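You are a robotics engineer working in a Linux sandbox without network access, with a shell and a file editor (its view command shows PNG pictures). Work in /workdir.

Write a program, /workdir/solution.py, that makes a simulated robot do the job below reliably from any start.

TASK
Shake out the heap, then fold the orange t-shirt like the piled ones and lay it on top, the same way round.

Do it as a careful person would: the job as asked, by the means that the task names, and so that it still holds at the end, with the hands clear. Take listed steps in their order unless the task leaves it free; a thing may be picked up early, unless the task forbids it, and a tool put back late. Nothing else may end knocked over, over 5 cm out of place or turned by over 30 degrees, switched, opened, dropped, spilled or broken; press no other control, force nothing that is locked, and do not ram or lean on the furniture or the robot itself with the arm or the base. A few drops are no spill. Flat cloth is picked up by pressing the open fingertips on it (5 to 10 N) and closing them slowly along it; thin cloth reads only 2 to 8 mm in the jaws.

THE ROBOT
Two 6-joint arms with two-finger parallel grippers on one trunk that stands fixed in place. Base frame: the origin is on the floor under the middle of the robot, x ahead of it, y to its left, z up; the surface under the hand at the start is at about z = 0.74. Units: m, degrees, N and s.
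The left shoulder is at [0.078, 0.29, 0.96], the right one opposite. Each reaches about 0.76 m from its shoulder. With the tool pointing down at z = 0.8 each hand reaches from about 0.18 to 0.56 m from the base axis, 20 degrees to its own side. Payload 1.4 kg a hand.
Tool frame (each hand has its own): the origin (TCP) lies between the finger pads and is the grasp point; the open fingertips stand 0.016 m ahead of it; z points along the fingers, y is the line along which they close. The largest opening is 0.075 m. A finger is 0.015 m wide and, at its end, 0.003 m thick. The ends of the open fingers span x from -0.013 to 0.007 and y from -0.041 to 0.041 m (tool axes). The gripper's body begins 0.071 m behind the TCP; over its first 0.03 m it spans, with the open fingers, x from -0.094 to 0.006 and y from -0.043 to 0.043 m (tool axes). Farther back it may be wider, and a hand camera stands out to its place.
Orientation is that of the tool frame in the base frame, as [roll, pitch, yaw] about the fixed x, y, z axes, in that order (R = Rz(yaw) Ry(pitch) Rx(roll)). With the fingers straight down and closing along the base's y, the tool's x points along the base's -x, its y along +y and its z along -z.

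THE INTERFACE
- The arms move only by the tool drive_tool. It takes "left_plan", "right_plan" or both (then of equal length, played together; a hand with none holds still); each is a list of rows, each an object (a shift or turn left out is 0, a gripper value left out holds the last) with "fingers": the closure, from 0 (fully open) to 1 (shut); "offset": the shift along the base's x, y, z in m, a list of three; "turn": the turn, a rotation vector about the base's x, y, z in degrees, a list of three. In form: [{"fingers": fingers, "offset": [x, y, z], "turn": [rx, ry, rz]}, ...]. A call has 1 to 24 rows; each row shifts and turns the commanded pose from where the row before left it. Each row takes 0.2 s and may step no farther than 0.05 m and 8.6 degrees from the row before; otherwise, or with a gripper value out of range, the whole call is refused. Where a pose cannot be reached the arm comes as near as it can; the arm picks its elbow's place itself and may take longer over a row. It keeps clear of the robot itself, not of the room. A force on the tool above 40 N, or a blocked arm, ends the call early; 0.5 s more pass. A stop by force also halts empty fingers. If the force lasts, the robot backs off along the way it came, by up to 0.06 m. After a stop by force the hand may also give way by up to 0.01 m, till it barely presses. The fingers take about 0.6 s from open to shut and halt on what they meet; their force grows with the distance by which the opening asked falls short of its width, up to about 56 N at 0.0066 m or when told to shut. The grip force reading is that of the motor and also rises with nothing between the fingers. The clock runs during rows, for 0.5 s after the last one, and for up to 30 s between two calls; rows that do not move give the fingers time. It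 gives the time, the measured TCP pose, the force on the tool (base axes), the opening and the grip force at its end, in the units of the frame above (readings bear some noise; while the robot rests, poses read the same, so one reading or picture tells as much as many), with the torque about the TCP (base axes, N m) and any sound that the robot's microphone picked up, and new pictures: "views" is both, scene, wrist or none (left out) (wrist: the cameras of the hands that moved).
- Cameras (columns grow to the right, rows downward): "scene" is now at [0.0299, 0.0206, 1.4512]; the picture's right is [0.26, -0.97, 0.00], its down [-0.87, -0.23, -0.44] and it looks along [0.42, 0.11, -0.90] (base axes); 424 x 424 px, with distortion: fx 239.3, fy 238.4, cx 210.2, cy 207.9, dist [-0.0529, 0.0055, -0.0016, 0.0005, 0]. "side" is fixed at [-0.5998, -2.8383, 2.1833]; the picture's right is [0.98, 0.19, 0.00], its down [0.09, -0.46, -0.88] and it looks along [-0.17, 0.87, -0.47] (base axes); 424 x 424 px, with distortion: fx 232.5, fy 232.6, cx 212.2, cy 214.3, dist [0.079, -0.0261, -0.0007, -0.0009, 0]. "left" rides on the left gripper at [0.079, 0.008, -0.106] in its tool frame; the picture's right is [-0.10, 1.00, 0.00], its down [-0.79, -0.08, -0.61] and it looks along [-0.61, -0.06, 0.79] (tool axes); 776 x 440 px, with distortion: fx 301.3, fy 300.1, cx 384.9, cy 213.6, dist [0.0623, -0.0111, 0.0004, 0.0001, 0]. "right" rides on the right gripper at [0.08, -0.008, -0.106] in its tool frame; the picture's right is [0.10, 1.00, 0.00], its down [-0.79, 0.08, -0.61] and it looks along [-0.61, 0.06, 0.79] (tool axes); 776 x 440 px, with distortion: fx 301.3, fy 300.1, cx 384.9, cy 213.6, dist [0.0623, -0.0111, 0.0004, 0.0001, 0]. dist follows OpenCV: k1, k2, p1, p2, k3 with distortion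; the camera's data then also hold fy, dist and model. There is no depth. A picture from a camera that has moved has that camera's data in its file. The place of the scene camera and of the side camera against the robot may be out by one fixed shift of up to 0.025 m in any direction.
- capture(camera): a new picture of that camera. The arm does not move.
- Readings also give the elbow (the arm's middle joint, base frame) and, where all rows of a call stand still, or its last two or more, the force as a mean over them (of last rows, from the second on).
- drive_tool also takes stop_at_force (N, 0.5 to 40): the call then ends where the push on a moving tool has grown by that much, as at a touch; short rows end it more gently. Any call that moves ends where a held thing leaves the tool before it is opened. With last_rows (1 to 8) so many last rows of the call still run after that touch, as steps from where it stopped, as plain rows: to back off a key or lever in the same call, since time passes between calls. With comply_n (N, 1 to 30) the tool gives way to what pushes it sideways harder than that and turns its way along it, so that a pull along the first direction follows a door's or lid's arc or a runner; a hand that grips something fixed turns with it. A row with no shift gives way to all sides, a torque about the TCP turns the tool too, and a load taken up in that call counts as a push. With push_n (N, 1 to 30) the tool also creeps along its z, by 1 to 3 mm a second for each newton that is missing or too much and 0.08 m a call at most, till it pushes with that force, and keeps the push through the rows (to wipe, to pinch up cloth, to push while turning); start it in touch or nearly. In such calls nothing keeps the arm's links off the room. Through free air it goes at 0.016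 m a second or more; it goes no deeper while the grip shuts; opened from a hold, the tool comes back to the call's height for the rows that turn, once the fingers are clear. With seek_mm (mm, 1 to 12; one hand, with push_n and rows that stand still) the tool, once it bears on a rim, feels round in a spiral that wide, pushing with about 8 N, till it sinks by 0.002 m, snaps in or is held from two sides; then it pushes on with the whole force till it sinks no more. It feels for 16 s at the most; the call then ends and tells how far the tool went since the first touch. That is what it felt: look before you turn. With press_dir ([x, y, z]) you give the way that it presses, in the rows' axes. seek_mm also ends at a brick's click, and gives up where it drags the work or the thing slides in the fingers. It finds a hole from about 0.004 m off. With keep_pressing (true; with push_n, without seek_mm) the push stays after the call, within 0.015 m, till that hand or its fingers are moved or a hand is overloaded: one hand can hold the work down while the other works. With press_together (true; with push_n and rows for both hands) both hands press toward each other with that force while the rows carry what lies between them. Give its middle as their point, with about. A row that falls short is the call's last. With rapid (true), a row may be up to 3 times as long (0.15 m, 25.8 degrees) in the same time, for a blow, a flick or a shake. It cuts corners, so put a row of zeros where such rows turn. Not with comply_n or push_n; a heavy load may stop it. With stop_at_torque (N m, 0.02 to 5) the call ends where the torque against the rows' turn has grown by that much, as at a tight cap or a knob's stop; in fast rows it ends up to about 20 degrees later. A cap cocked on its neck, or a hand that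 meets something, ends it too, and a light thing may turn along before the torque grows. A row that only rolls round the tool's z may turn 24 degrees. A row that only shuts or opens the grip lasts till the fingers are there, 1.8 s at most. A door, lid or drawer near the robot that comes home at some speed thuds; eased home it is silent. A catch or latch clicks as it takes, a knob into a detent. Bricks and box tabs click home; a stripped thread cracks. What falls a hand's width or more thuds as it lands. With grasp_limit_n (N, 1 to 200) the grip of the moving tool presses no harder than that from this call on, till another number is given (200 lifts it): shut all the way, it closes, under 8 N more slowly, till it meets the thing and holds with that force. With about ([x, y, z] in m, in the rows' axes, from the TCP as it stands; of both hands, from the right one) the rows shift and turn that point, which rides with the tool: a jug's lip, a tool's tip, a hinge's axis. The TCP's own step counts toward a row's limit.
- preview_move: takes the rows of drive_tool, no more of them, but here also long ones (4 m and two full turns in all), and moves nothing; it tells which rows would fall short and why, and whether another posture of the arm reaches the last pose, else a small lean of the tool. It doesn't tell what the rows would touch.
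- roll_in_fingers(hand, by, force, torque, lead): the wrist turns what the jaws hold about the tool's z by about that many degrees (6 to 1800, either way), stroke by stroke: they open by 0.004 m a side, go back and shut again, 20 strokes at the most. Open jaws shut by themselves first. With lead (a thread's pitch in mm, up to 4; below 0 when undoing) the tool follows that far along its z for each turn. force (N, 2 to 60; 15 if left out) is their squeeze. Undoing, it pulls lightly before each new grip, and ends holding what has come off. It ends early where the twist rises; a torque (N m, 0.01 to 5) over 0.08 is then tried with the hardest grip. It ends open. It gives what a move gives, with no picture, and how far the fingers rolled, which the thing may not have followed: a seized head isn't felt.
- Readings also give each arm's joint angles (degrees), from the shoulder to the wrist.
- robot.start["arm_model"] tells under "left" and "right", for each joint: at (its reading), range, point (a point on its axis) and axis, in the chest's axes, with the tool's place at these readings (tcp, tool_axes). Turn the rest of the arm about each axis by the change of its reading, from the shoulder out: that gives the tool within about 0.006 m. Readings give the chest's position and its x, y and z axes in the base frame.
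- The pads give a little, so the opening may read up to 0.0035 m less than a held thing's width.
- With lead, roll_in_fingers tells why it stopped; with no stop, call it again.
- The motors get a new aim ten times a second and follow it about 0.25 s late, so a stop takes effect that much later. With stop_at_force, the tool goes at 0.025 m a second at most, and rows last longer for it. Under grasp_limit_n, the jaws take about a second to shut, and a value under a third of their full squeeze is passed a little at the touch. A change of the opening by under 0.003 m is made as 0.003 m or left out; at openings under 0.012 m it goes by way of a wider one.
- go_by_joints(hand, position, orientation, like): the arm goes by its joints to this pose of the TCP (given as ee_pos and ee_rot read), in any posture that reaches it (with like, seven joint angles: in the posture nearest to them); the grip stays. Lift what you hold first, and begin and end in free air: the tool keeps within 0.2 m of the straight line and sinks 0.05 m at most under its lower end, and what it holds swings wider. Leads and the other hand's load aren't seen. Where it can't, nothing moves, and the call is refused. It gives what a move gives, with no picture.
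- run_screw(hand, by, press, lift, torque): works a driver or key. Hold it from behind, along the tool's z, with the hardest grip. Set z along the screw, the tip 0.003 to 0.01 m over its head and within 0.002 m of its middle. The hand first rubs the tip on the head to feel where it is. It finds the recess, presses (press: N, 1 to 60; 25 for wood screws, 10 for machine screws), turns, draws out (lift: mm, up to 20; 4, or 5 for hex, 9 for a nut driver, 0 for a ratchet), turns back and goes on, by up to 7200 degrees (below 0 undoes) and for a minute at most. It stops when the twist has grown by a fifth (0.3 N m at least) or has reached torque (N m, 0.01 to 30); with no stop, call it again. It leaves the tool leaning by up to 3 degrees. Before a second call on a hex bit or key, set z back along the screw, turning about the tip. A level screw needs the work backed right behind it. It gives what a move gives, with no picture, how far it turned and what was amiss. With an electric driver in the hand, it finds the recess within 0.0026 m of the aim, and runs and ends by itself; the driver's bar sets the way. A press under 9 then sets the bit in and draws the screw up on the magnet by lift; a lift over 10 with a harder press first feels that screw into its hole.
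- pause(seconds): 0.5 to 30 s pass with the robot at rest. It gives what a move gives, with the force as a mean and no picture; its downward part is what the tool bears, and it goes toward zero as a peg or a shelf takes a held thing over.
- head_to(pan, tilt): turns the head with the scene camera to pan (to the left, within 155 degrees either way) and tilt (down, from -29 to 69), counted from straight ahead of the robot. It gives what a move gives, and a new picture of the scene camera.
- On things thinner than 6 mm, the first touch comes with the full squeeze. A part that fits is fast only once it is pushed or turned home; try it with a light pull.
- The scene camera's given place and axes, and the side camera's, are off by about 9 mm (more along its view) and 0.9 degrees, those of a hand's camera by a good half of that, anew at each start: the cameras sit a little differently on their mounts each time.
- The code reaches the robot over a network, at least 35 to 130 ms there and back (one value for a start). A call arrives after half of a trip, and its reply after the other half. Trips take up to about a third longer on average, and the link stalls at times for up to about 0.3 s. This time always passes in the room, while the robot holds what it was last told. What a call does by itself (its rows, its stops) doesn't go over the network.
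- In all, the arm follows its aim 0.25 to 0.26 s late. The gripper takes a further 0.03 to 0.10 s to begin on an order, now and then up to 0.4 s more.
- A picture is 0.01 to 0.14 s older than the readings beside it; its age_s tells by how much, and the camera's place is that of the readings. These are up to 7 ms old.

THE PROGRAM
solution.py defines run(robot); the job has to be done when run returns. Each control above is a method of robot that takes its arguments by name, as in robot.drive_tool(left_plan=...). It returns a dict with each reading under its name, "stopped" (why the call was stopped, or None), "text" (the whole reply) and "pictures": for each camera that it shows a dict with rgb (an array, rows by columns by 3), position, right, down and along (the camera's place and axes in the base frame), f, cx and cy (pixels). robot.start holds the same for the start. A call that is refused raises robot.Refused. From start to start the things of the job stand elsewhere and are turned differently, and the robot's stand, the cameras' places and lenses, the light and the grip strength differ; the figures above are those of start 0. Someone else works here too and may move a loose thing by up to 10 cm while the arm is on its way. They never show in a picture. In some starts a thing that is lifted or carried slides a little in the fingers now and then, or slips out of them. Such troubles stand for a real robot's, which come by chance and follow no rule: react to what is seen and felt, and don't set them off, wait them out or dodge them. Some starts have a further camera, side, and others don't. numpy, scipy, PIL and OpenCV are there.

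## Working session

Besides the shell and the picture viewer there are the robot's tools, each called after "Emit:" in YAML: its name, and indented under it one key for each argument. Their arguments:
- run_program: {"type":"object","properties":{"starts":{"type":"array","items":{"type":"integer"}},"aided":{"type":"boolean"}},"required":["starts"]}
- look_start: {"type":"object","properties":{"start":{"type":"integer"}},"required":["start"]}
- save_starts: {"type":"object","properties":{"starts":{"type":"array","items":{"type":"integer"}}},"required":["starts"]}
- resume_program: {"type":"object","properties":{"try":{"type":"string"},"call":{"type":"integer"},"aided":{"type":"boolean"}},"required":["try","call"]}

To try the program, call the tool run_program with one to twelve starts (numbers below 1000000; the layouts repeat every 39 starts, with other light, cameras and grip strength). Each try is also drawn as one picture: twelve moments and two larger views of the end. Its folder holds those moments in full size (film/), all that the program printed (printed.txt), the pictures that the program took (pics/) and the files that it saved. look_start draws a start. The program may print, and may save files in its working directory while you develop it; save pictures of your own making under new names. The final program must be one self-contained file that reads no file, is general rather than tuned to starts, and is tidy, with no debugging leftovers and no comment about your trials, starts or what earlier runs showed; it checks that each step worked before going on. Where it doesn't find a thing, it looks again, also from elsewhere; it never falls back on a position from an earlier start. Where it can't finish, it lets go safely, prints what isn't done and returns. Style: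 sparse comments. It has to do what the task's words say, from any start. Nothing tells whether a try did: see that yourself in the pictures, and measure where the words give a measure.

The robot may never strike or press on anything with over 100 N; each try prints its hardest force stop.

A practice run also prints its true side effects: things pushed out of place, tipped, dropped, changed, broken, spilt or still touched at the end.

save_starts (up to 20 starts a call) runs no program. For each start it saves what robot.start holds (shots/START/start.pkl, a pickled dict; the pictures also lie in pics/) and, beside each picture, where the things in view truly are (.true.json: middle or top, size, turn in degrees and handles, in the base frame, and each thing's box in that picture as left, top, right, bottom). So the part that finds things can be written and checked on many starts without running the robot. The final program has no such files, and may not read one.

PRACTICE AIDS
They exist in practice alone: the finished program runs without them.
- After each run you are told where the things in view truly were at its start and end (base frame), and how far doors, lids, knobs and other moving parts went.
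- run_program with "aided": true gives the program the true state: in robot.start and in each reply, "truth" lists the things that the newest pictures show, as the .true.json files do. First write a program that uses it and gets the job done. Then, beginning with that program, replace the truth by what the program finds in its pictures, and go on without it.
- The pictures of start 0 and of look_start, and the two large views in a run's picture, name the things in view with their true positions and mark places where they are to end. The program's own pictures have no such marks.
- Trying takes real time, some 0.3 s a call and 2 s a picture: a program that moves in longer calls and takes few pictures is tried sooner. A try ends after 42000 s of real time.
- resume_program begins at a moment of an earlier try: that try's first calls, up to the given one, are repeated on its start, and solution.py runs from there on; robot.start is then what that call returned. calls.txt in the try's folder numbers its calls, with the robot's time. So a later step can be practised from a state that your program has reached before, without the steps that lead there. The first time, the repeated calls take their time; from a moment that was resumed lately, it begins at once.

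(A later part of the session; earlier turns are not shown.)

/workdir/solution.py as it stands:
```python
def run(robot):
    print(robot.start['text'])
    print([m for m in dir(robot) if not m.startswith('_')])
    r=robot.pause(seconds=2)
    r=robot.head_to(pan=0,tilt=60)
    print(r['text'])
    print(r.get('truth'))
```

View /workdir/m.png

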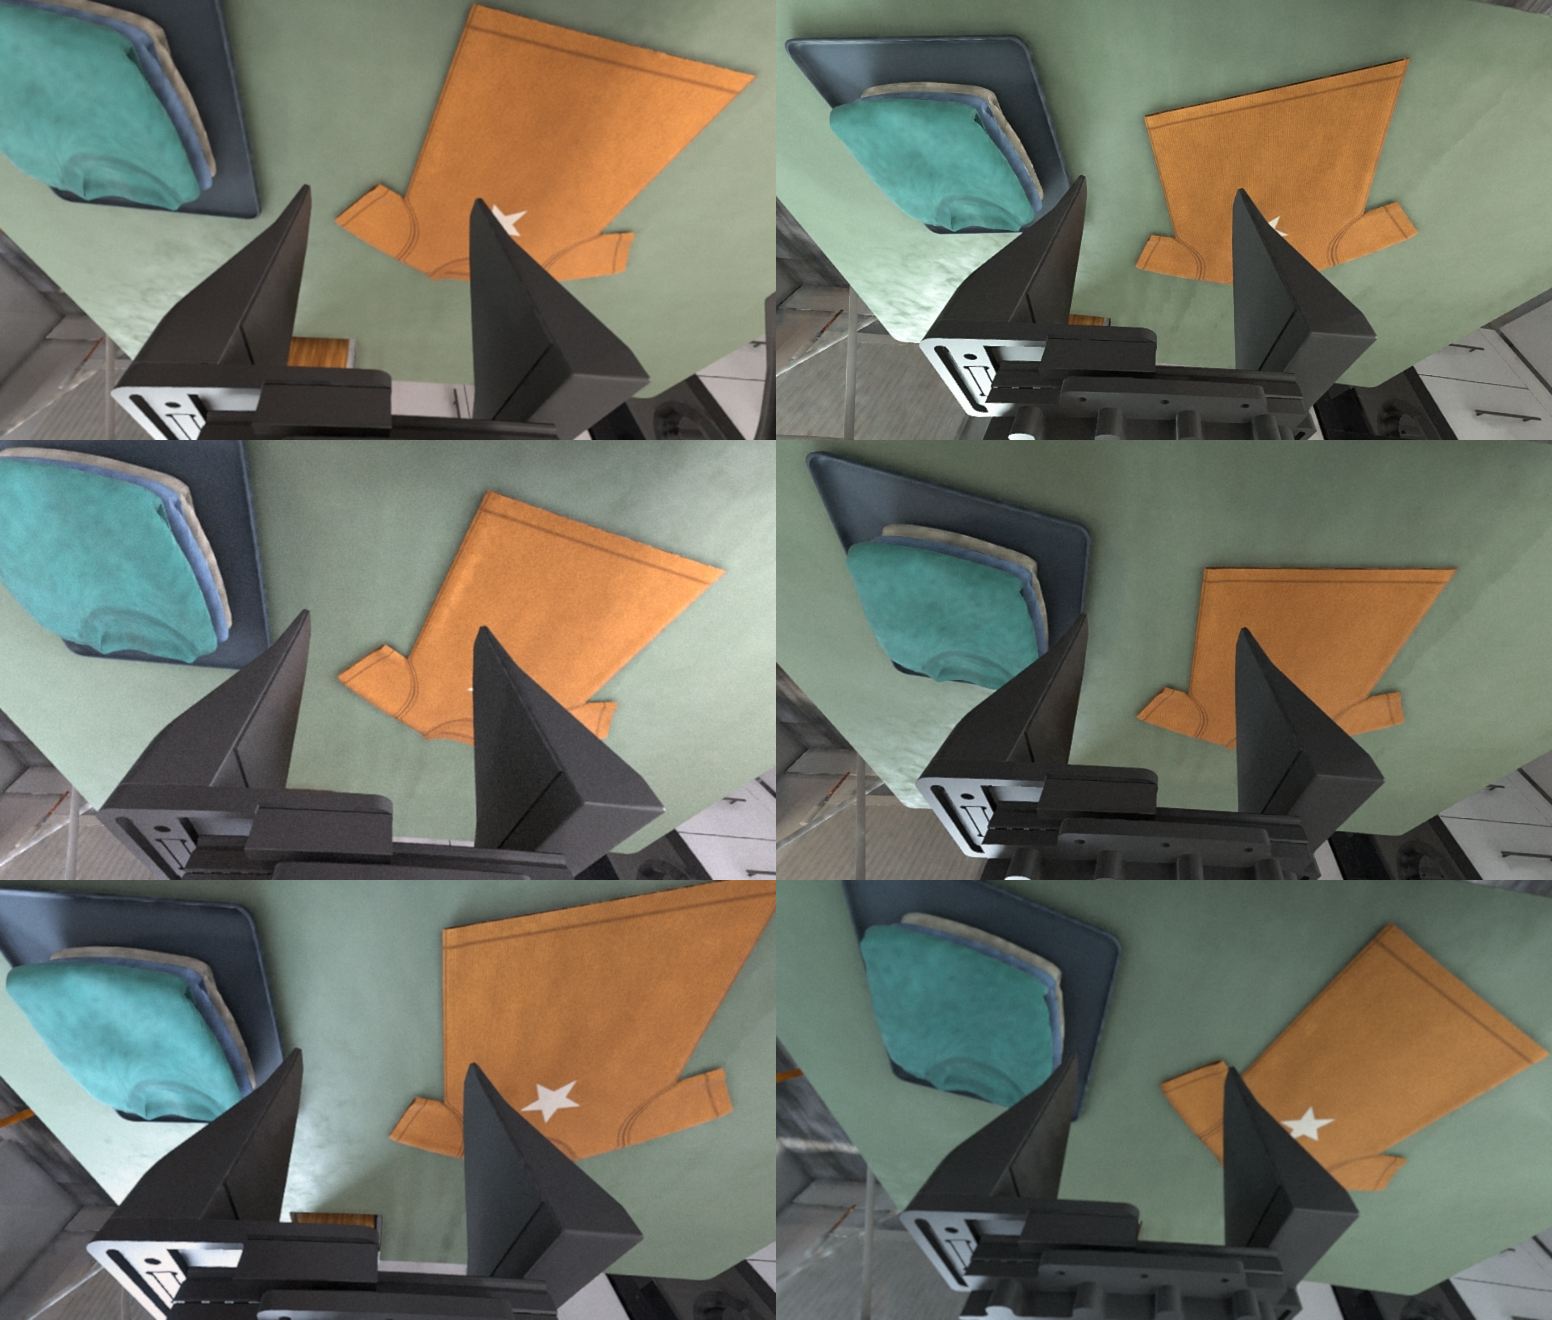

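```bash
cd /workdir; mkdir -p dev; cat > dev/kin.py <<'E'
import numpy as np, pickle
from scipy.spatial.transform import Rotation as Rot
from scipy.optimize import least_squares
st=pickle.load(open('/workdir/shots/1/start.pkl','rb'))
def rodr(a,t):
    K=np.array([[0,-a[2],a[1]],[a[2],0,-a[0]],[-a[1],a[0],0]])
    return np.eye(3)+np.sin(t)*K+(1-np.cos(t))*K@K
class Kin:
    def __init__(s,m):
        idx=[0,1,3,4,5,6]
        s.at=np.array(m['at'])[idx]; s.rng=np.array(m['range'])[idx]
        s.pt=np.array(m['point'])[idx]+[0,0,.96]; s.ax=np.array(m['axis'])[idx]
        s.ax/=np.linalg.norm(s.ax,axis=1)[:,None]
        s.tcp=np.array(m['tcp'])+[0,0,.96]; s.R=np.array(m['tool_axes']).T
    def fk(s,q,full=False):
        R=np.eye(3); t=np.zeros(3); P=[];A=[]
        for i in range(6):
            P.append(R@s.pt[i]+t);A.append(R@s.ax[i])
            Ri=rodr(s.ax[i],np.radians(q[i]-s.at[i]))
            t=t+R@(s.pt[i]-Ri@s.pt[i]); R=R@Ri
        if full: return R@s.tcp+t,R@s.R,np.array(P),np.array(A)
        return R@s.tcp+t,R@s.R
    def ik(s,p,R,q0=None,it=60):
        q=s.at.copy() if q0 is None else q0.copy()
        for k in range(it):
            pp,RR,P,A=s.fk(q,True)
            e=np.r_[p-pp,0.2*Rot.from_matrix(R@RR.T).as_rotvec()]
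            if np.linalg.norm(e)<1e-4: break
            J=np.vstack([np.cross(A,pp-P).T,0.2*A.T])
            dq=J.T@np.linalg.solve(J@J.T+1e-4*np.eye(6),e)
            dq=np.degrees(dq); dq*=min(1,20/np.abs(dq).max())
            q=np.clip(q+dq,s.rng[:,0],s.rng[:,1])
        return q,np.linalg.norm(e)
K={h:Kin(st['arm_model'][h]) for h in('left','right')}
R0=np.diag([-1.,1,-1])
def ori(yaw=0,lean=0,toward=0):
    t=np.radians(toward)
    return rodr(np.array([np.sin(t),-np.cos(t),0]),np.radians(lean))@rodr([0,0,1],np.radians(yaw))@R0
if __name__=='__main__':
    k=K['left']
    for z in(.755,.82,.95,1.1,1.2):
      for lean in(0,20,40,60):
        out=[]
        for yaw in(0,90,-90):
            ok=[]
            for r in np.arange(0.05,0.8,.01):
                q,e=k.ik(np.array([.06+r,.3,z]),ori(yaw,lean,0))
                if e<2e-3: ok.append(r)
            out.append('%d: %.2f-%.2f'%(yaw,min(ok),max(ok)) if ok else '-')
        print(z,lean,out)
E
python3 dev/kin.py
```

```text
0.755 0 ['0: 0.06-0.49', '90: 0.09-0.53', '-90: 0.09-0.53']
0.755 20 ['0: 0.14-0.57', '90: 0.18-0.61', '-90: 0.18-0.61']
0.755 40 ['0: 0.23-0.65', '90: 0.05-0.69', '-90: 0.05-0.69']
0.755 60 ['0: 0.32-0.72', '90: 0.08-0.73', '-90: 0.05-0.73']
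0.82 0 ['0: 0.05-0.48', '90: 0.05-0.52', '-90: 0.05-0.52']
0.82 20 ['0: 0.05-0.57', '90: 0.05-0.61', '-90: 0.05-0.61']
0.82 40 ['0: 0.19-0.65', '90: 0.05-0.68', '-90: 0.05-0.68']
0.82 60 ['0: 0.29-0.72', '90: 0.08-0.74', '-90: 0.05-0.74']
0.95 0 ['0: 0.05-0.41', '90: 0.06-0.46', '-90: 0.06-0.46']
0.95 20 ['0: 0.05-0.52', '90: 0.07-0.57', '-90: 0.07-0.57']
0.95 40 ['0: 0.05-0.61', '90: 0.11-0.66', '-90: 0.11-0.66']
0.95 60 ['0: 0.16-0.70', '90: 0.14-0.73', '-90: 0.14-0.73']
1.1 0 ['-', '-', '-']
1.1 20 ['0: 0.19-0.36', '90: 0.20-0.43', '-90: 0.20-0.43']
1.1 40 ['0: 0.09-0.52', '90: 0.14-0.57', '-90: 0.14-0.57']
1.1 60 ['0: 0.05-0.63', '90: 0.07-0.67', '-90: 0.16-0.67']
1.2 0 ['-', '-', '-']
1.2 20 ['-', '-', '-']
1.2 40 ['0: 0.23-0.37', '90: 0.21-0.46', '-90: 0.21-0.46']
1.2 60 ['0: 0.08-0.53', '90: 0.17-0.60', '-90: 0.17-0.59']
```

```bash
cd /workdir; cat > dev/lib0.py <<'E'
import time, pickle
import numpy as np, cv2
from scipy.spatial.transform import Rotation as Rot, Slerp
HANDS=('left','right')
R0=np.diag([-1.,1,-1])
def rv(v): return Rot.from_rotvec(np.radians(v)).as_matrix()
def ori(yaw=0,lean=0,toward=0):
    t=np.radians(toward)
    return rv(np.array([np.sin(t),-np.cos(t),0])*lean)@rv([0,0,yaw])@R0
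class Bot:
    def __init__(s,robot):
        s.robot=robot; s.r=robot.start; s.n=0
        s.cmd={h:s.pose(h) for h in HANDS}
        s.t0=time.time()
    def pose(s,h):
        return np.array(s.r[h+'_ee_pos']),Rot.from_euler('xyz',s.r[h+'_ee_rot'],degrees=True).as_matrix()
    def log(s,tag=''):
        r=s.r
        print('%-10s t=%.1f real=%.0f'%(tag,r['time'],time.time()-s.t0),r['stopped'] or '')
        for h in HANDS:
            p,R=s.pose(h); cp,cR=s.cmd[h]
            print('    ',h[0],p.round(4),'err',((p-cp)*1000).round(1),np.degrees(Rot.from_matrix(R@cR.T).as_rotvec()).round(1),'F',r[h+'_force'],'gap',r[h+'_finger_gap'],r[h+'_grip_force'])
    def drive(s,**k):
        s.r=s.robot.drive_tool(**k); return s.r
    def go(s,speed=0.2,fingers=None,hold=0,views=None,tag='go',rate=40,**k):
        tg={h:k.pop(h) for h in HANDS if h in k}
        n=1
        for h,(p,R) in tg.items():
            if R is None: R=s.cmd[h][1]
            tg[h]=(np.array(p,float),R)
            n=max(n,int(np.ceil(np.linalg.norm(tg[h][0]-s.cmd[h][0])/(speed*.2))),int(np.ceil(np.degrees(Rot.from_matrix(R@s.cmd[h][1].T).magnitude())/(rate*.2))))
        plans={}
        for h,(p,R) in tg.items():
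            row={'offset':((p-s.cmd[h][0])/n).tolist(),'turn':(np.degrees(Rot.from_matrix(R@s.cmd[h][1].T).as_rotvec())/n).tolist()}
            if fingers is not None: row['fingers']=fingers
            plans[h+'_plan']=[row]*n+[{}]*hold
            s.cmd[h]=(p,R)
        for i in range(0,n+hold,24):
            kk=dict(k)
            if views and i+24>=n+hold: kk['views']=views
            s.drive(**{a:b[i:i+24] for a,b in plans.items()},**kk)
            if s.r['stopped']: break
        s.log(tag)
    def truth(s):
        for t in s.r.get('truth',[]):
            if 'orange' in t['name']:
                print('   truth',{k:v for k,v in t.items() if k not in('name','corners')}); return t
E
cat > dev/e1.py <<'E'
def run(robot):
    b=Bot(robot); T=b.truth()
    c=np.array(T['own_corners']); 
    if c[0,1]<c[1,1]: c=c[[1,0,3,2]]
    hem=(c[0]+c[1])/2; ax=np.array(T['neck'])-hem; ax[2]=0; ax/=np.linalg.norm(ax); lf=np.array([-ax[1],ax[0],0]); ang=np.degrees(np.arctan2(ax[1],ax[0]))
    b.go(left=([.25,.42,.95],ori()),right=([.25,-.42,.95],ori()))
    b.go(left=([.25,.42,.95],ori()),right=([.25,-.42,.95],ori()))
    b.r=robot.head_to(pan=-10,tilt=60)
    L=c[0]-lf*.02+ax*.01; R=c[1]+lf*.02+ax*.01
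    L[2]=R[2]=.80
    b.go(left=(L,ori(ang-90)),right=(R,ori(ang+90)),fingers=.4,views='both')
    print(b.r['text'])
    L[2]=R[2]=.772
    b.go(left=(L,None),right=(R,None),speed=.08)
    b.drive(left_plan=[{}]*8,right_plan=[{}]*8,push_n=6,views='both'); b.log('push'); print(b.r['text'])
    rows=[{'fingers':f} for f in np.linspace(.4,1,9)[1:]]+[{}]*2
    b.drive(left_plan=rows,right_plan=rows,push_n=6,views='both'); b.log('close'); print(b.r['text']); b.truth()
    rows=[{'offset':[0,0,.015]}]*4
    b.drive(left_plan=rows,right_plan=rows,views='both'); b.log('lift'); b.truth()
E
cat dev/lib0.py dev/e1.py > solution.py
```

```text
(no output)
```

Emit:
run_program:
  starts: [0]
  aided: true

```text
start 0: the program ran to its end; ended at 15 s after 8 calls; force stops 0; side effects: none; picture: runs/004_start0/film.png
truly, at the start (base frame, m): orange baby t-shirt middle [0.484, 0.076, 0.742], its own corners (two of the hem, then the upper outer ends) [[0.283, 0.18, 0.742], [0.325, -0.085, 0.744], [0.602, -0.117, 0.743], [0.538, 0.296, 0.743]], the middle of its top edge [0.643, 0.1, 0.742], 100% lying open; folded teal t-shirt middle [0.426, -0.403, 0.794], turned -96.0 degrees; folded blue t-shirt middle [0.429, -0.406, 0.774], turned -96.0 degrees; folded cream t-shirt middle [0.426, -0.41, 0.754], turned -97.0 degrees; clothes tray middle [0.428, -0.403, 0.746], turned -96.0 degrees
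truly, at the end (base frame, m): orange baby t-shirt middle [0.484, 0.076, 0.742], its own corners (two of the hem, then the upper outer ends) [[0.283, 0.18, 0.742], [0.325, -0.085, 0.744], [0.602, -0.117, 0.743], [0.538, 0.296, 0.743]], the middle of its top edge [0.643, 0.1, 0.742], 100% lying open; folded blue t-shirt middle [0.429, -0.406, 0.774], turned -96.0 degrees; folded teal t-shirt middle [0.426, -0.403, 0.794], turned -96.0 degrees; folded cream t-shirt middle [0.426, -0.41, 0.754], turned -97.0 degrees; clothes tray middle [0.428, -0.403, 0.746], turned -96.0 degrees
, 25.6, 89.8, -40.3]
left_elbow: [0.167, 0.2351, 1.2019]
right_ee_pos: [0.3213, -0.1074, 0.7699]
right_ee_rot: [-179.7, 0.3, -93.0]
right_force: [-0.7, -0.2, 1.2]
right_mean force: [-0.7, -0.27, 2.48]
right_ft_torque: [-0.01, 0.06, 0.01]
right_finger_gap: 0.0449
right_grip_force: 0.0
right_joint angles: [41.9, 33.5, 0.0, 112.5, 33.6, 90.0, -45.1]
right_elbow: [0.1829, -0.1889, 1.1799]
left joints allow a turn about the tool's z of: [80.0, -170.0]
right joints allow a turn about the tool's z of: [170.0, -70.0]
chest position: [0.0, -0.0, 0.96]
chest axes: [[1.0, 0.0, 0.0], [0.0, 1.0, 0.0], [0.0, 0.0, 1.0]]
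head pan, tilt: [-10.0, 60.0]
stops so far: 1
close      t=13.1 real=13 
     l [0.2944 0.1935 0.7552] err [ -1.5  31.7 -16.8] [-0.1 -0.8  9.8] F [-0.6, 0.1, 9.4] gap 0.0 38.2
     r [ 0.3177 -0.108   0.7549] err [-14.1 -44.3 -17.1] [ -0.    0.4 -12.1] F [0.1, 0.0, 7.7] gap 0.0 42.2
time: 13.1
left_ee_pos: [0.2944, 0.1935, 0.7552]
left_ee_rot: [179.3, 0.3, 108.6]
left_force: [-0.6, 0.1, 9.4]
left_mean force: [-0.77, -0.32, 5.66]
left_ft_torque: [-0.05, -0.01, 0.02]
left_finger_gap: 0.0
left_grip_force: 38.2
left_joint angles: [31.0, 25.9, 0.0, 131.0, 22.4, 90.4, -40.4]
left_elbow: [0.1762, 0.2298, 1.1969]
right_ee_pos: [0.3177, -0.108, 0.7549]
right_ee_rot: [179.6, 0.0, -93.3]
right_force: [0.1, 0.0, 7.7]
right_mean force: [-1.84, -0.75, 4.87]
right_ft_torque: [-0.02, 0.1, 0.05]
right_finger_gap: 0.0
right_grip_force: 42.2
right_joint angles: [42.0, 35.8, 0.0, 113.1, 31.4, 89.7, -44.7]
right_elbow: [0.1901, -0.1829, 1.174]
left joints allow a turn about the tool's z of: [80.0, -170.0]
right joints allow a turn about the tool's z of: [170.0, -70.0]
chest position: [-0.0002, -0.0, 0.96]
chest axes: [[1.0, 0.0, 0.0002], [0.0, 1.0, 0.0], [-0.0002, 0.0, 1.0]]
head pan, tilt: [-10.0, 60.0]
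stops so far: 1
   truth {'centre': [0.484, 0.076, 0.742], 'top_z': 0.749, 'own_corners': [[0.283, 0.18, 0.742], [0.325, -0.085, 0.744], [0.602, -0.117, 0.743], [0.538, 0.296, 0.743]], 'lies_open': 1.0, 'neck': [0.643, 0.1, 0.742]}
lift       t=14.5 real=15 
     l [0.286  0.1977 0.8026] err [-9.9 35.9 30.6] [1.  0.7 9.7] F [0.8, -0.7, -1.7] gap 0.0 38.6
     r [ 0.317  -0.1114  0.8005] err [-14.8 -47.7  28.5] [ -0.3   0.8 -12.1] F [-0.1, -0.4, -1.7] gap 0.0 41.4
   truth {'centre': [0.484, 0.076, 0.742], 'top_z': 0.749, 'own_corners': [[0.283, 0.18, 0.742], [0.325, -0.085, 0.744], [0.602, -0.117, 0.743], [0.538, 0.296, 0.743]], 'lies_open': 1.0, 'neck': [0.643, 0.1, 0.742]}
```

```bash
cd /workdir; grep -v -E "elbow|chest|torque|head pan" runs/004_start0/printed.txt | head -70; ls runs/004_start0/pics
```

```text
   truth {'centre': [0.484, 0.076, 0.742], 'top_z': 0.749, 'own_corners': [[0.283, 0.18, 0.742], [0.325, -0.085, 0.744], [0.602, -0.117, 0.743], [0.538, 0.296, 0.743]], 'lies_open': 1.0, 'neck': [0.643, 0.1, 0.742]}
go         t=2.2 real=1 
     l [0.2517 0.4205 0.9517] err [1.7 0.5 1.7] [ 0.7 -0.4  0.1] F [-1.0, -0.6, 0.4] gap 0.0749 0.1
     r [ 0.2481 -0.4215  0.9491] err [-1.9 -1.5 -0.9] [ 0.1  0.5 -0.2] F [-4.6, 1.7, -1.5] gap 0.0749 0.1
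go         t=2.9 real=2 
     l [0.2516 0.4205 0.9517] err [1.6 0.5 1.7] [ 0.7 -0.4  0.1] F [0.5, 0.6, 0.6] gap 0.0749 0.0
     r [ 0.2487 -0.422   0.9499] err [-1.3 -2.  -0.1] [ 0.   0.4 -0.3] F [-1.4, 1.1, -0.9] gap 0.0749 0.0
go         t=7.4 real=5 stopped in row 13 (left hand): the arm was blocked (arm near the other arm); the commanded pose is now the measured one
     l [0.2897 0.1926 0.8174] err [-6.2 30.8 17.4] [0.1 0.4 9.6] F [1.5, -1.5, -1.0] gap 0.0449 0.1
     r [ 0.319  -0.11    0.8163] err [-12.8 -46.3  16.3] [ -0.4   0.5 -11.8] F [1.5, 0.1, -0.4] gap 0.0449 0.0
time: 7.4
left_ee_pos: [0.2897, 0.1926, 0.8174]
left_ee_rot: [-179.6, -0.2, 108.4]
left_force: [1.5, -1.5, -1.0]
left_finger_gap: 0.0449
left_grip_force: 0.1
left_joint angles: [31.4, 15.4, 0.0, 126.9, 38.1, 89.8, -40.3]
right_ee_pos: [0.319, -0.11, 0.8163]
right_ee_rot: [179.5, -0.4, -93.0]
right_force: [1.5, 0.1, -0.4]
right_finger_gap: 0.0449
right_grip_force: 0.0
right_joint angles: [41.9, 27.6, 0.0, 109.3, 43.8, 90.0, -45.1]
left joints allow a turn about the tool's z of: [80.0, -170.0]
right joints allow a turn about the tool's z of: [170.0, -70.0]
stops so far: 1
stopped in row 13 (left hand): the arm was blocked (arm near the other arm); the commanded pose is now the measured one
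go         t=8.4 real=6 
     l [0.2905 0.1933 0.7924] err [-5.4 31.5 20.4] [-0.2  0.1  9.7] F [-0.3, -0.9, 2.6] gap 0.0449 0.1
     r [ 0.3219 -0.1075  0.7951] err [ -9.9 -43.8  23.1] [  0.3  -0.4 -11.8] F [0.2, -0.3, 2.3] gap 0.0449 0.0
push       t=10.5 real=8 
     l [0.2903 0.1935 0.7668] err [-5.6 31.7 -5.2] [-0.2  0.1  9.7] F [-0.4, -0.8, 0.7] gap 0.0449 0.0
     r [ 0.3213 -0.1074  0.7699] err [-10.5 -43.7  -2.1] [  0.3  -0.3 -11.8] F [-0.7, -0.2, 1.2] gap 0.0449 0.0
time: 10.5
left_ee_pos: [0.2903, 0.1935, 0.7668]
left_ee_rot: [-179.9, 0.2, 108.5]
left_force: [-0.4, -0.8, 0.7]
left_mean force: [-0.16, -0.43, 2.63]
left_finger_gap: 0.0449
left_grip_force: 0.0
left_joint angles: [31.2, 23.5, 0.0, 130.8, 25.6, 89.8, -40.3]
right_ee_pos: [0.3213, -0.1074, 0.7699]
right_ee_rot: [-179.7, 0.3, -93.0]
right_force: [-0.7, -0.2, 1.2]
right_mean force: [-0.7, -0.27, 2.48]
right_finger_gap: 0.0449
right_grip_force: 0.0
right_joint angles: [41.9, 33.5, 0.0, 112.5, 33.6, 90.0, -45.1]
left joints allow a turn about the tool's z of: [80.0, -170.0]
right joints allow a turn about the tool's z of: [170.0, -70.0]
stops so far: 1
close      t=13.1 real=13 
     l [0.2944 0.1935 0.7552] err [ -1.5  31.7 -16.8] [-0.1 -0.8  9.8] F [-0.6, 0.1, 9.4] gap 0.0 38.2
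     r [ 0.3177 -0.108   0.7549] err [-14.1 -44.3 -17.1] [ -0.    0.4 -12.1] F [0.1, 0.0, 7.7] gap 0.0 42.2
time: 13.1
left_ee_pos: [0.2944, 0.1935, 0.7552]
left_ee_rot: [179.3, 0.3, 108.6]
left_force: [-0.6, 0.1, 9.4]
left_mean force: [-0.77, -0.32, 5.66]
left_finger_gap: 0.0
left_grip_force: 38.2
left_joint angles: [31.0, 25.9, 0.0, 131.0, 22.4, 90.4, -40.4]
right_ee_pos: [0.3177, -0.108, 0.7549]
right_ee_rot: [179.6, 0.0, -93.3]
right_force: [0.1, 0.0, 7.7]
right_mean force: [-1.84, -0.75, 4.87]
right_finger_gap: 0.0
right_grip_force: 42.2
right_joint angles: [42.0, 35.8, 0.0, 113.1, 31.4, 89.7, -44.7]
left joints allow a turn about the tool's z of: [80.0, -170.0]
000_left.json
000_left.png
000_right.json
000_right.png
000_scene.json
000_scene.png
000_side.json
000_side.png
003_scene.json
003_scene.png
004_left.json
004_left.png
004_right.json
004_right.png
004_scene.json
004_scene.png
006_left.json
006_left.png
006_right.json
006_right.png
006_scene.json
006_scene.png
007_left.json
007_left.png
007_right.json
007_right.png
007_scene.json
007_scene.png
008_left.json
008_left.png
008_right.json
008_right.png
008_scene.json
008_scene.png
```

View /workdir/runs/004_start0/film.png

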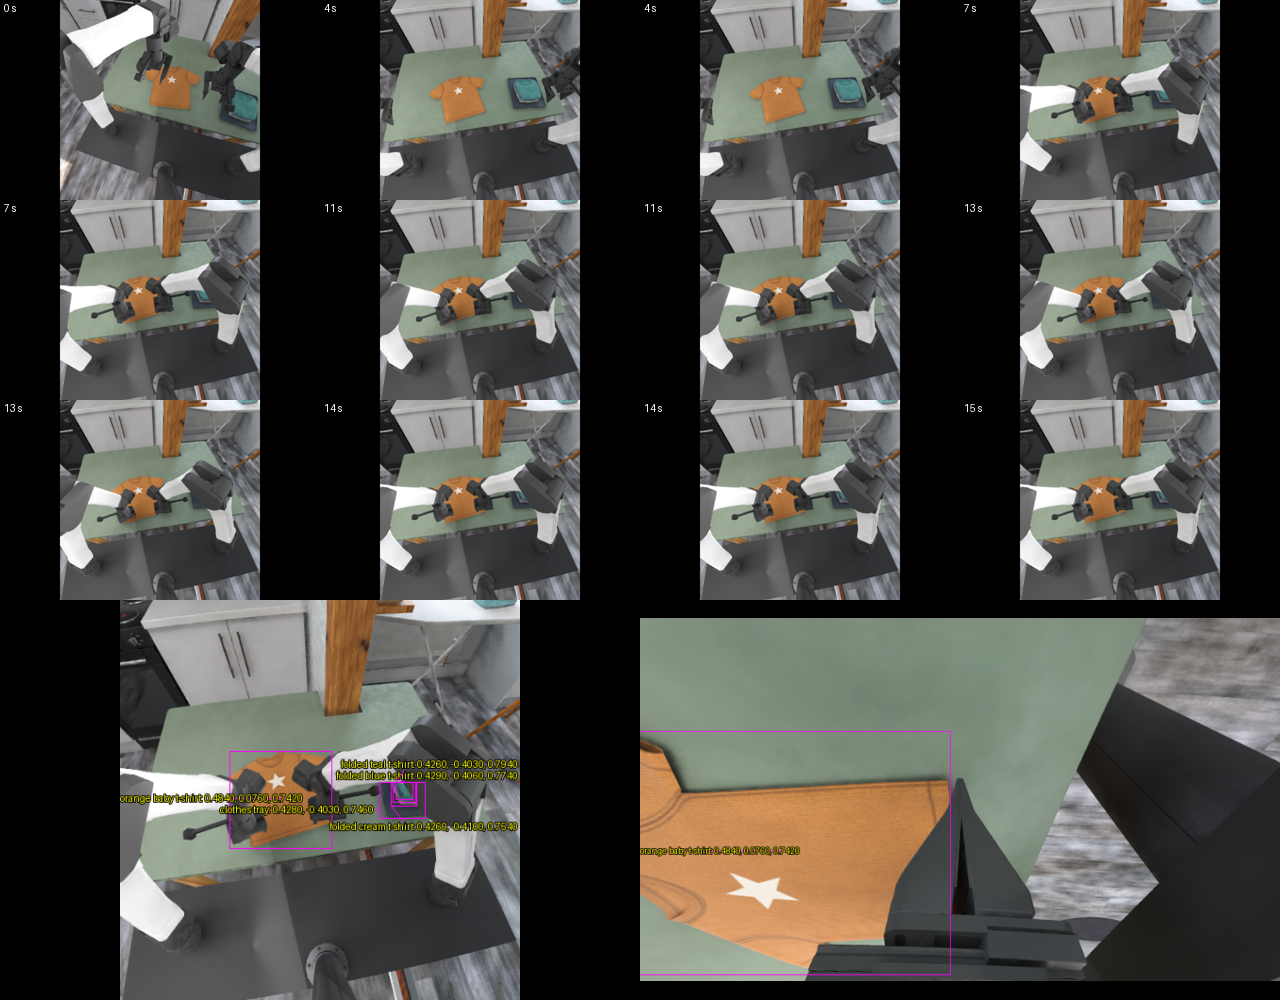

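```bash
cd /workdir; cat > dev/mont.py <<'E'
import sys,cv2,numpy as np
# mont.py out cols scale files...
cols=int(sys.argv[1]); H=int(sys.argv[2]); fs=sys.argv[3:]
ims=[]
for f in fs:
    i=cv2.imread(f); i=cv2.resize(i,(int(i.shape[1]*H/i.shape[0]),H),interpolation=cv2.INTER_CUBIC if H>i.shape[0] else cv2.INTER_AREA)
    cv2.putText(i,'/'.join(f.split('/')[-3::2])[:-4],(4,14),0,.45,(0,255,255),1); ims.append(i)
rows=[np.hstack(ims[i:i+cols]) for i in range(0,len(ims),cols)]
W=max(r.shape[1] for r in rows)
cv2.imwrite('/workdir/m.png',np.vstack([np.pad(r,((0,0),(0,W-r.shape[1]),(0,0))) for r in rows]))
E
python3 dev/mont.py 2 848 runs/004_start0/pics/00{3,4}_scene.png
```

```text
(no output)
```

View /workdir/m.png

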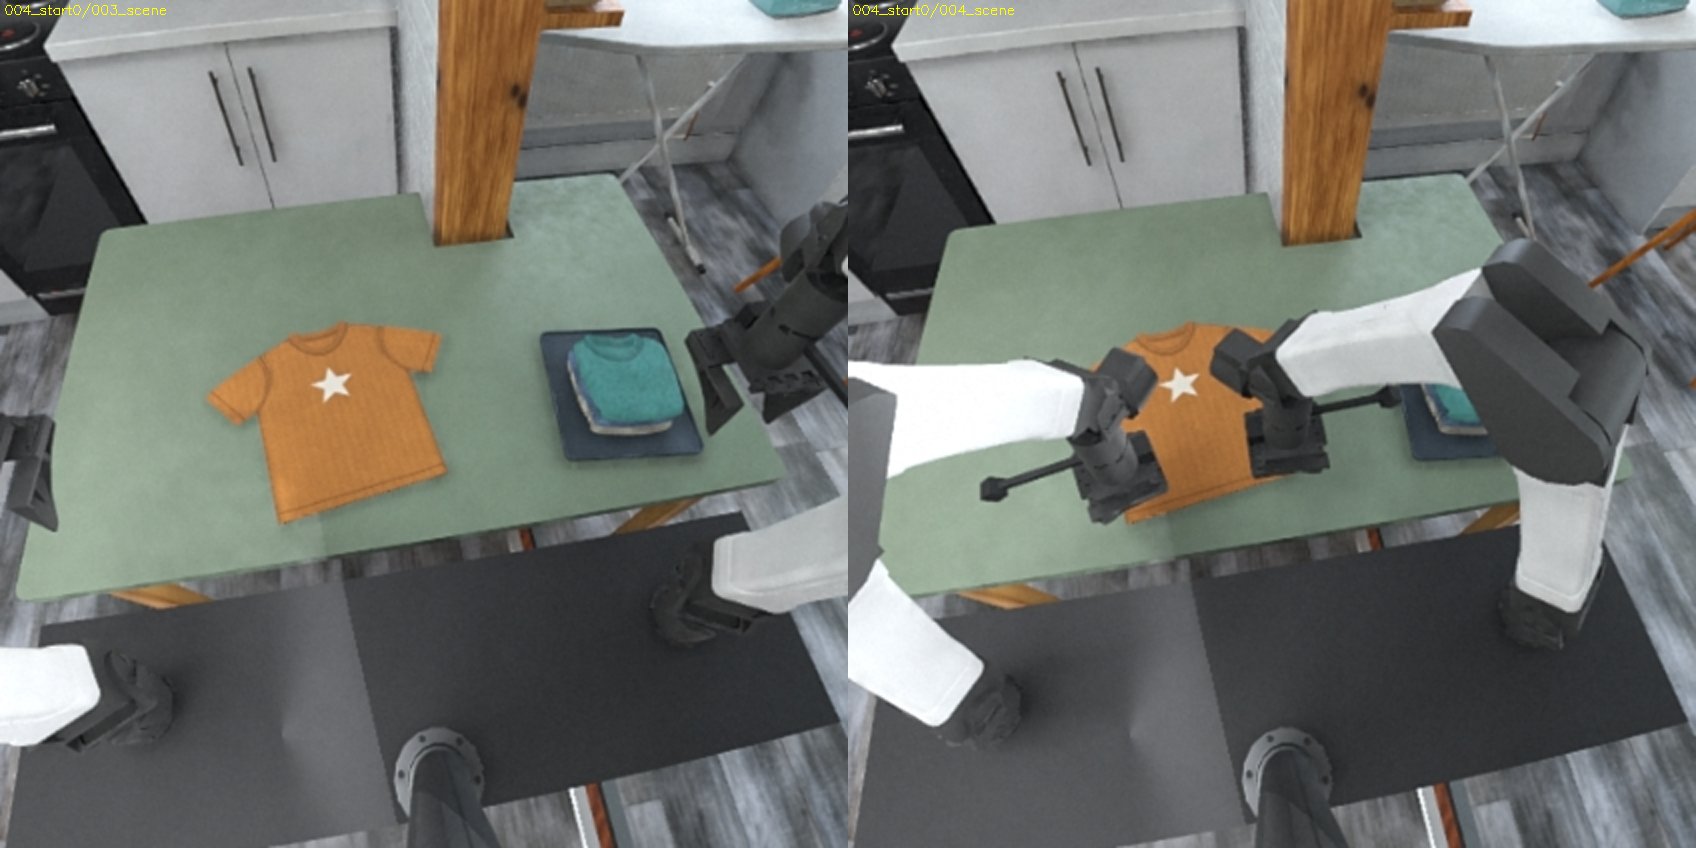

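```bash
cd /workdir; cat >> dev/lib0.py <<'E'
def tool(tip,head,lean):
    R=ori(head,lean,head); return (np.array(tip,float)-R[:,2]*.016,R)
def sync(b):
    b.cmd={h:b.pose(h) for h in HANDS}
E
cat > dev/e1.py <<'E'
def run(robot):
    b=Bot(robot); T=b.truth()
    c=np.array(T['own_corners']); 
    if c[0,1]<c[1,1]: c=c[[1,0,3,2]]
    hem=(c[0]+c[1])/2; ax=np.array(T['neck'])-hem; ax[2]=0; ax/=np.linalg.norm(ax); lf=np.array([-ax[1],ax[0],0]); ang=np.degrees(np.arctan2(ax[1],ax[0]))
    b.go(left=([.25,.42,.95],ori()),right=([.25,-.42,.95],ori()))
    b.r=robot.head_to(pan=-10,tilt=60)
    L=c[0]-lf*.02+ax*.012; R=c[1]+lf*.02+ax*.012
    L[2]=R[2]=.79
    print(robot.preview_move(left_plan=[{'offset':[0,-.5,0]}],right_plan=[{'offset':[0,.5,0]}]))
    b.go(left=tool(L,ang-90,25),right=tool(R,ang+90,25),fingers=.4,views='both')
    L[2]=R[2]=.748
    b.go(left=tool(L,ang-90,25),right=tool(R,ang+90,25),speed=.08)
    b.drive(left_plan=[{}]*8,right_plan=[{}]*8,push_n=6,press_dir=[0,0,-1],views='both'); b.log('push')
    rows=[{'fingers':f} for f in np.linspace(.4,1,9)[1:]]+[{}]*2
    b.drive(left_plan=rows,right_plan=rows,push_n=6,press_dir=[0,0,-1],views='both'); b.log('close');  b.truth()
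    rows=[{'offset':[0,0,.015]}]*4
    b.drive(left_plan=rows,right_plan=rows,views='both'); b.log('lift'); b.truth()
    rows=[{'offset':[0.005,0,.03]}]*5
    b.drive(left_plan=rows,right_plan=rows,views='both'); b.log('lift'); b.truth()
E
cat dev/lib0.py dev/e1.py > solution.py
```

```text
(no output)
```

Emit:
run_program:
  starts: [0]
  aided: true

```text
start 0: the program ran to its end; ended at 26 s after 9 calls; force stops 0; side effects: baby tee is still touched; picture: runs/005_start0/film.png
truly, at the start (base frame, m): orange baby t-shirt middle [0.484, 0.076, 0.742], its own corners (two of the hem, then the upper outer ends) [[0.283, 0.18, 0.742], [0.325, -0.085, 0.744], [0.602, -0.117, 0.743], [0.538, 0.296, 0.743]], the middle of its top edge [0.643, 0.1, 0.742], 100% lying open; folded teal t-shirt middle [0.426, -0.403, 0.794], turned -96.0 degrees; folded blue t-shirt middle [0.429, -0.406, 0.774], turned -96.0 degrees; folded cream t-shirt middle [0.426, -0.41, 0.754], turned -97.0 degrees; clothes tray middle [0.428, -0.403, 0.746], turned -96.0 degrees
truly, at the end (base frame, m): orange baby t-shirt middle [0.398, 0.062, 0.807], its own corners (two of the hem, then the upper outer ends) [[0.315, 0.18, 0.937], [0.361, -0.075, 0.933], [0.481, -0.132, 0.742], [0.401, 0.273, 0.741]], the middle of its top edge [0.516, 0.086, 0.742], 64% lying open; folded teal t-shirt middle [0.426, -0.403, 0.794], turned -96.0 degrees; folded blue t-shirt middle [0.429, -0.406, 0.774], turned -96.0 degrees; folded cream t-shirt middle [0.426, -0.41, 0.754], turned -97.0 degrees; clothes tray middle [0.428, -0.403, 0.746], turned -96.0 degrees
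', 'centre': [0.429, -0.406, 0.774], 'size': [0.163, 0.178, 0.02], 'yaw': -96.0, 'tilt': 0, 'foot_top_z': [0.762, 0.786]}, {'name': 'folded cream t-shirt', 'centre': [0.426, -0.41, 0.754], 'size': [0.163, 0.178, 0.02], 'yaw': -97.0, 'tilt': 0, 'foot_top_z': [0.742, 0.766]}, {'name': 'clothes tray', 'centre': [0.428, -0.403, 0.746], 'size': [0.23, 0.26, 0.012], 'yaw': -96.0, 'tilt': 0, 'foot_top_z': [0.74, 0.752]}], 'pictures': {}}
go         t=6.7 real=6 
     l [0.2958 0.1704 0.8054] err [-1.1  1.6  0.9] [0.4 0.1 0.7] F [-1.0, 1.3, 1.5] gap 0.0449 0.0
     r [ 0.3336 -0.0742  0.8074] err [-1.2 -4.1  2.9] [-0.5  0.3 -0.5] F [-3.2, -3.7, 1.4] gap 0.0449 0.1
go         t=7.9 real=7 
     l [0.2992 0.1689 0.7648] err [2.3 0.1 2.3] [ 0.3 -0.4  0.5] F [0.4, 0.0, 2.6] gap 0.0449 0.1
     r [ 0.3377 -0.0712  0.7681] err [ 2.9 -1.1  5.6] [-0.  -0.5 -0.4] F [0.8, -1.0, 1.5] gap 0.0449 0.0
push       t=10.1 real=25 
     l [0.3024 0.1675 0.7599] err [ 5.5 -1.3 -2.6] [-0.1 -1.1  0.4] F [-1.1, 1.4, 10.1] gap 0.0449 0.0
     r [ 0.3386 -0.07    0.7567] err [ 3.8  0.1 -5.8] [ 0.1 -0.6 -0.4] F [-2.2, -1.8, 8.8] gap 0.0449 0.0
close      t=22.9 real=121 
     l [0.3144 0.1626 0.7603] err [17.5 -6.2 -2.2] [-1.4 -3.6 -0.1] F [-0.8, 1.0, 9.8] gap 0.0047 10.7
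     r [ 0.3505 -0.061   0.7562] err [15.7  9.1 -6.3] [ 2.3 -3.3  0.1] F [-0.9, -2.0, 9.5] gap 0.0043 6.1
   truth {'centre': [0.479, 0.073, 0.743], 'top_z': 0.761, 'own_corners': [[0.313, 0.176, 0.744], [0.355, -0.067, 0.747], [0.593, -0.122, 0.742], [0.534, 0.292, 0.743]], 'lies_open': 1.0, 'neck': [0.636, 0.096, 0.742]}
lift       t=24.3 real=130 
     l [0.2971 0.1687 0.8043] err [ 0.2 -0.1 41.8] [-0.1 -0.3 -0.3] F [-1.6, 1.4, -2.0] gap 0.0043 8.6
     r [ 0.3336 -0.0727  0.7936] err [-1.2 -2.6 31.1] [0.1 0.1 0. ] F [0.6, 0.7, -2.6] gap 0.0043 6.5
   truth {'centre': [0.456, 0.069, 0.75], 'top_z': 0.797, 'own_corners': [[0.294, 0.183, 0.788], [0.336, -0.079, 0.783], [0.568, -0.127, 0.743], [0.514, 0.286, 0.743]], 'lies_open': 0.97, 'neck': [0.612, 0.089, 0.742]}
lift       t=25.9 real=139 
     l [0.3191 0.1664 0.9536] err [ 22.2  -2.4 191.1] [ 0.4  0.4 -0.1] F [-1.5, -1.0, -2.6] gap 0.0043 8.6
     r [ 0.3595 -0.0706  0.9449] err [ 24.7  -0.5 182.4] [-0.5  0.6 -0.1] F [-0.9, 0.8, -1.7] gap 0.0043 6.4
   truth {'centre': [0.398, 0.062, 0.807], 'top_z': 0.946, 'own_corners': [[0.315, 0.18, 0.937], [0.361, -0.075, 0.933], [0.481, -0.132, 0.742], [0.401, 0.273, 0.741]], 'lies_open': 0.64, 'neck': [0.516, 0.086, 0.742]}
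```

```bash
cd /workdir; head -c 1500 runs/005_start0/printed.txt; ls runs/005_start0/pics; python3 dev/mont.py 3 440 runs/005_start0/pics/00{6,7,8,9}_{scene,left,right}.png
```

```text
   truth {'centre': [0.484, 0.076, 0.742], 'top_z': 0.749, 'own_corners': [[0.283, 0.18, 0.742], [0.325, -0.085, 0.744], [0.602, -0.117, 0.743], [0.538, 0.296, 0.743]], 'lies_open': 1.0, 'neck': [0.643, 0.1, 0.742]}
go         t=2.2 real=1 
     l [0.2517 0.4205 0.9517] err [1.7 0.5 1.7] [ 0.7 -0.4  0.1] F [-1.0, -0.6, 0.4] gap 0.0749 0.1
     r [ 0.2481 -0.4215  0.9491] err [-1.9 -1.5 -0.9] [ 0.1  0.5 -0.2] F [-4.6, 1.7, -1.5] gap 0.0749 0.1
{'stopped': None, 'text': 'left hand would fall short: row 1 (row 1: the arm would meet the other arm; short by 0.167 m and 0.0 degrees; another posture of the arm reaches the last pose)\nright hand would fall short: row 1 (row 1: the arm would meet the other arm; short by 0.163 m and 0.0 degrees; another posture of the arm reaches the last pose)', 'left hand would fall short': 'row 1 (row 1: the arm would meet the other arm; short by 0.167 m and 0.0 degrees; another posture of the arm reaches the last pose)', 'right hand would fall short': 'row 1 (row 1: the arm would meet the other arm; short by 0.163 m and 0.0 degrees; another posture of the arm reaches the last pose)', 'truth': [{'name': 'orange baby t-shirt', 'centre': [0.484, 0.076, 0.742], 'corners': [[0.283, 0.18, 0.742], [0.325, -0.085, 0.744], [0.602, -0.117, 0.743], [0.538, 0.296, 0.743]], 'top_z': 0.749, 'own_corners': [[0.283, 0.18, 0.742], [0.325, -0.085, 0.744], [0.602, -0.117, 0.743], [0.538, 0.296, 0.743]], 'lies_open': 1.0, 'neck': [0.643, 0.1, 0.742]}, {'name': 'folded000_left.json
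000_left.png
000_right.json
000_right.png
000_scene.json
000_scene.png
000_side.json
000_side.png
002_scene.json
002_scene.png
004_left.json
004_left.png
004_right.json
004_right.png
004_scene.json
004_scene.png
006_left.json
006_left.png
006_right.json
006_right.png
006_scene.json
006_scene.png
007_left.json
007_left.png
007_right.json
007_right.png
007_scene.json
007_scene.png
008_left.json
008_left.png
008_right.json
008_right.png
008_scene.json
008_scene.png
009_left.json
009_left.png
009_right.json
009_right.png
009_scene.json
009_scene.png
```

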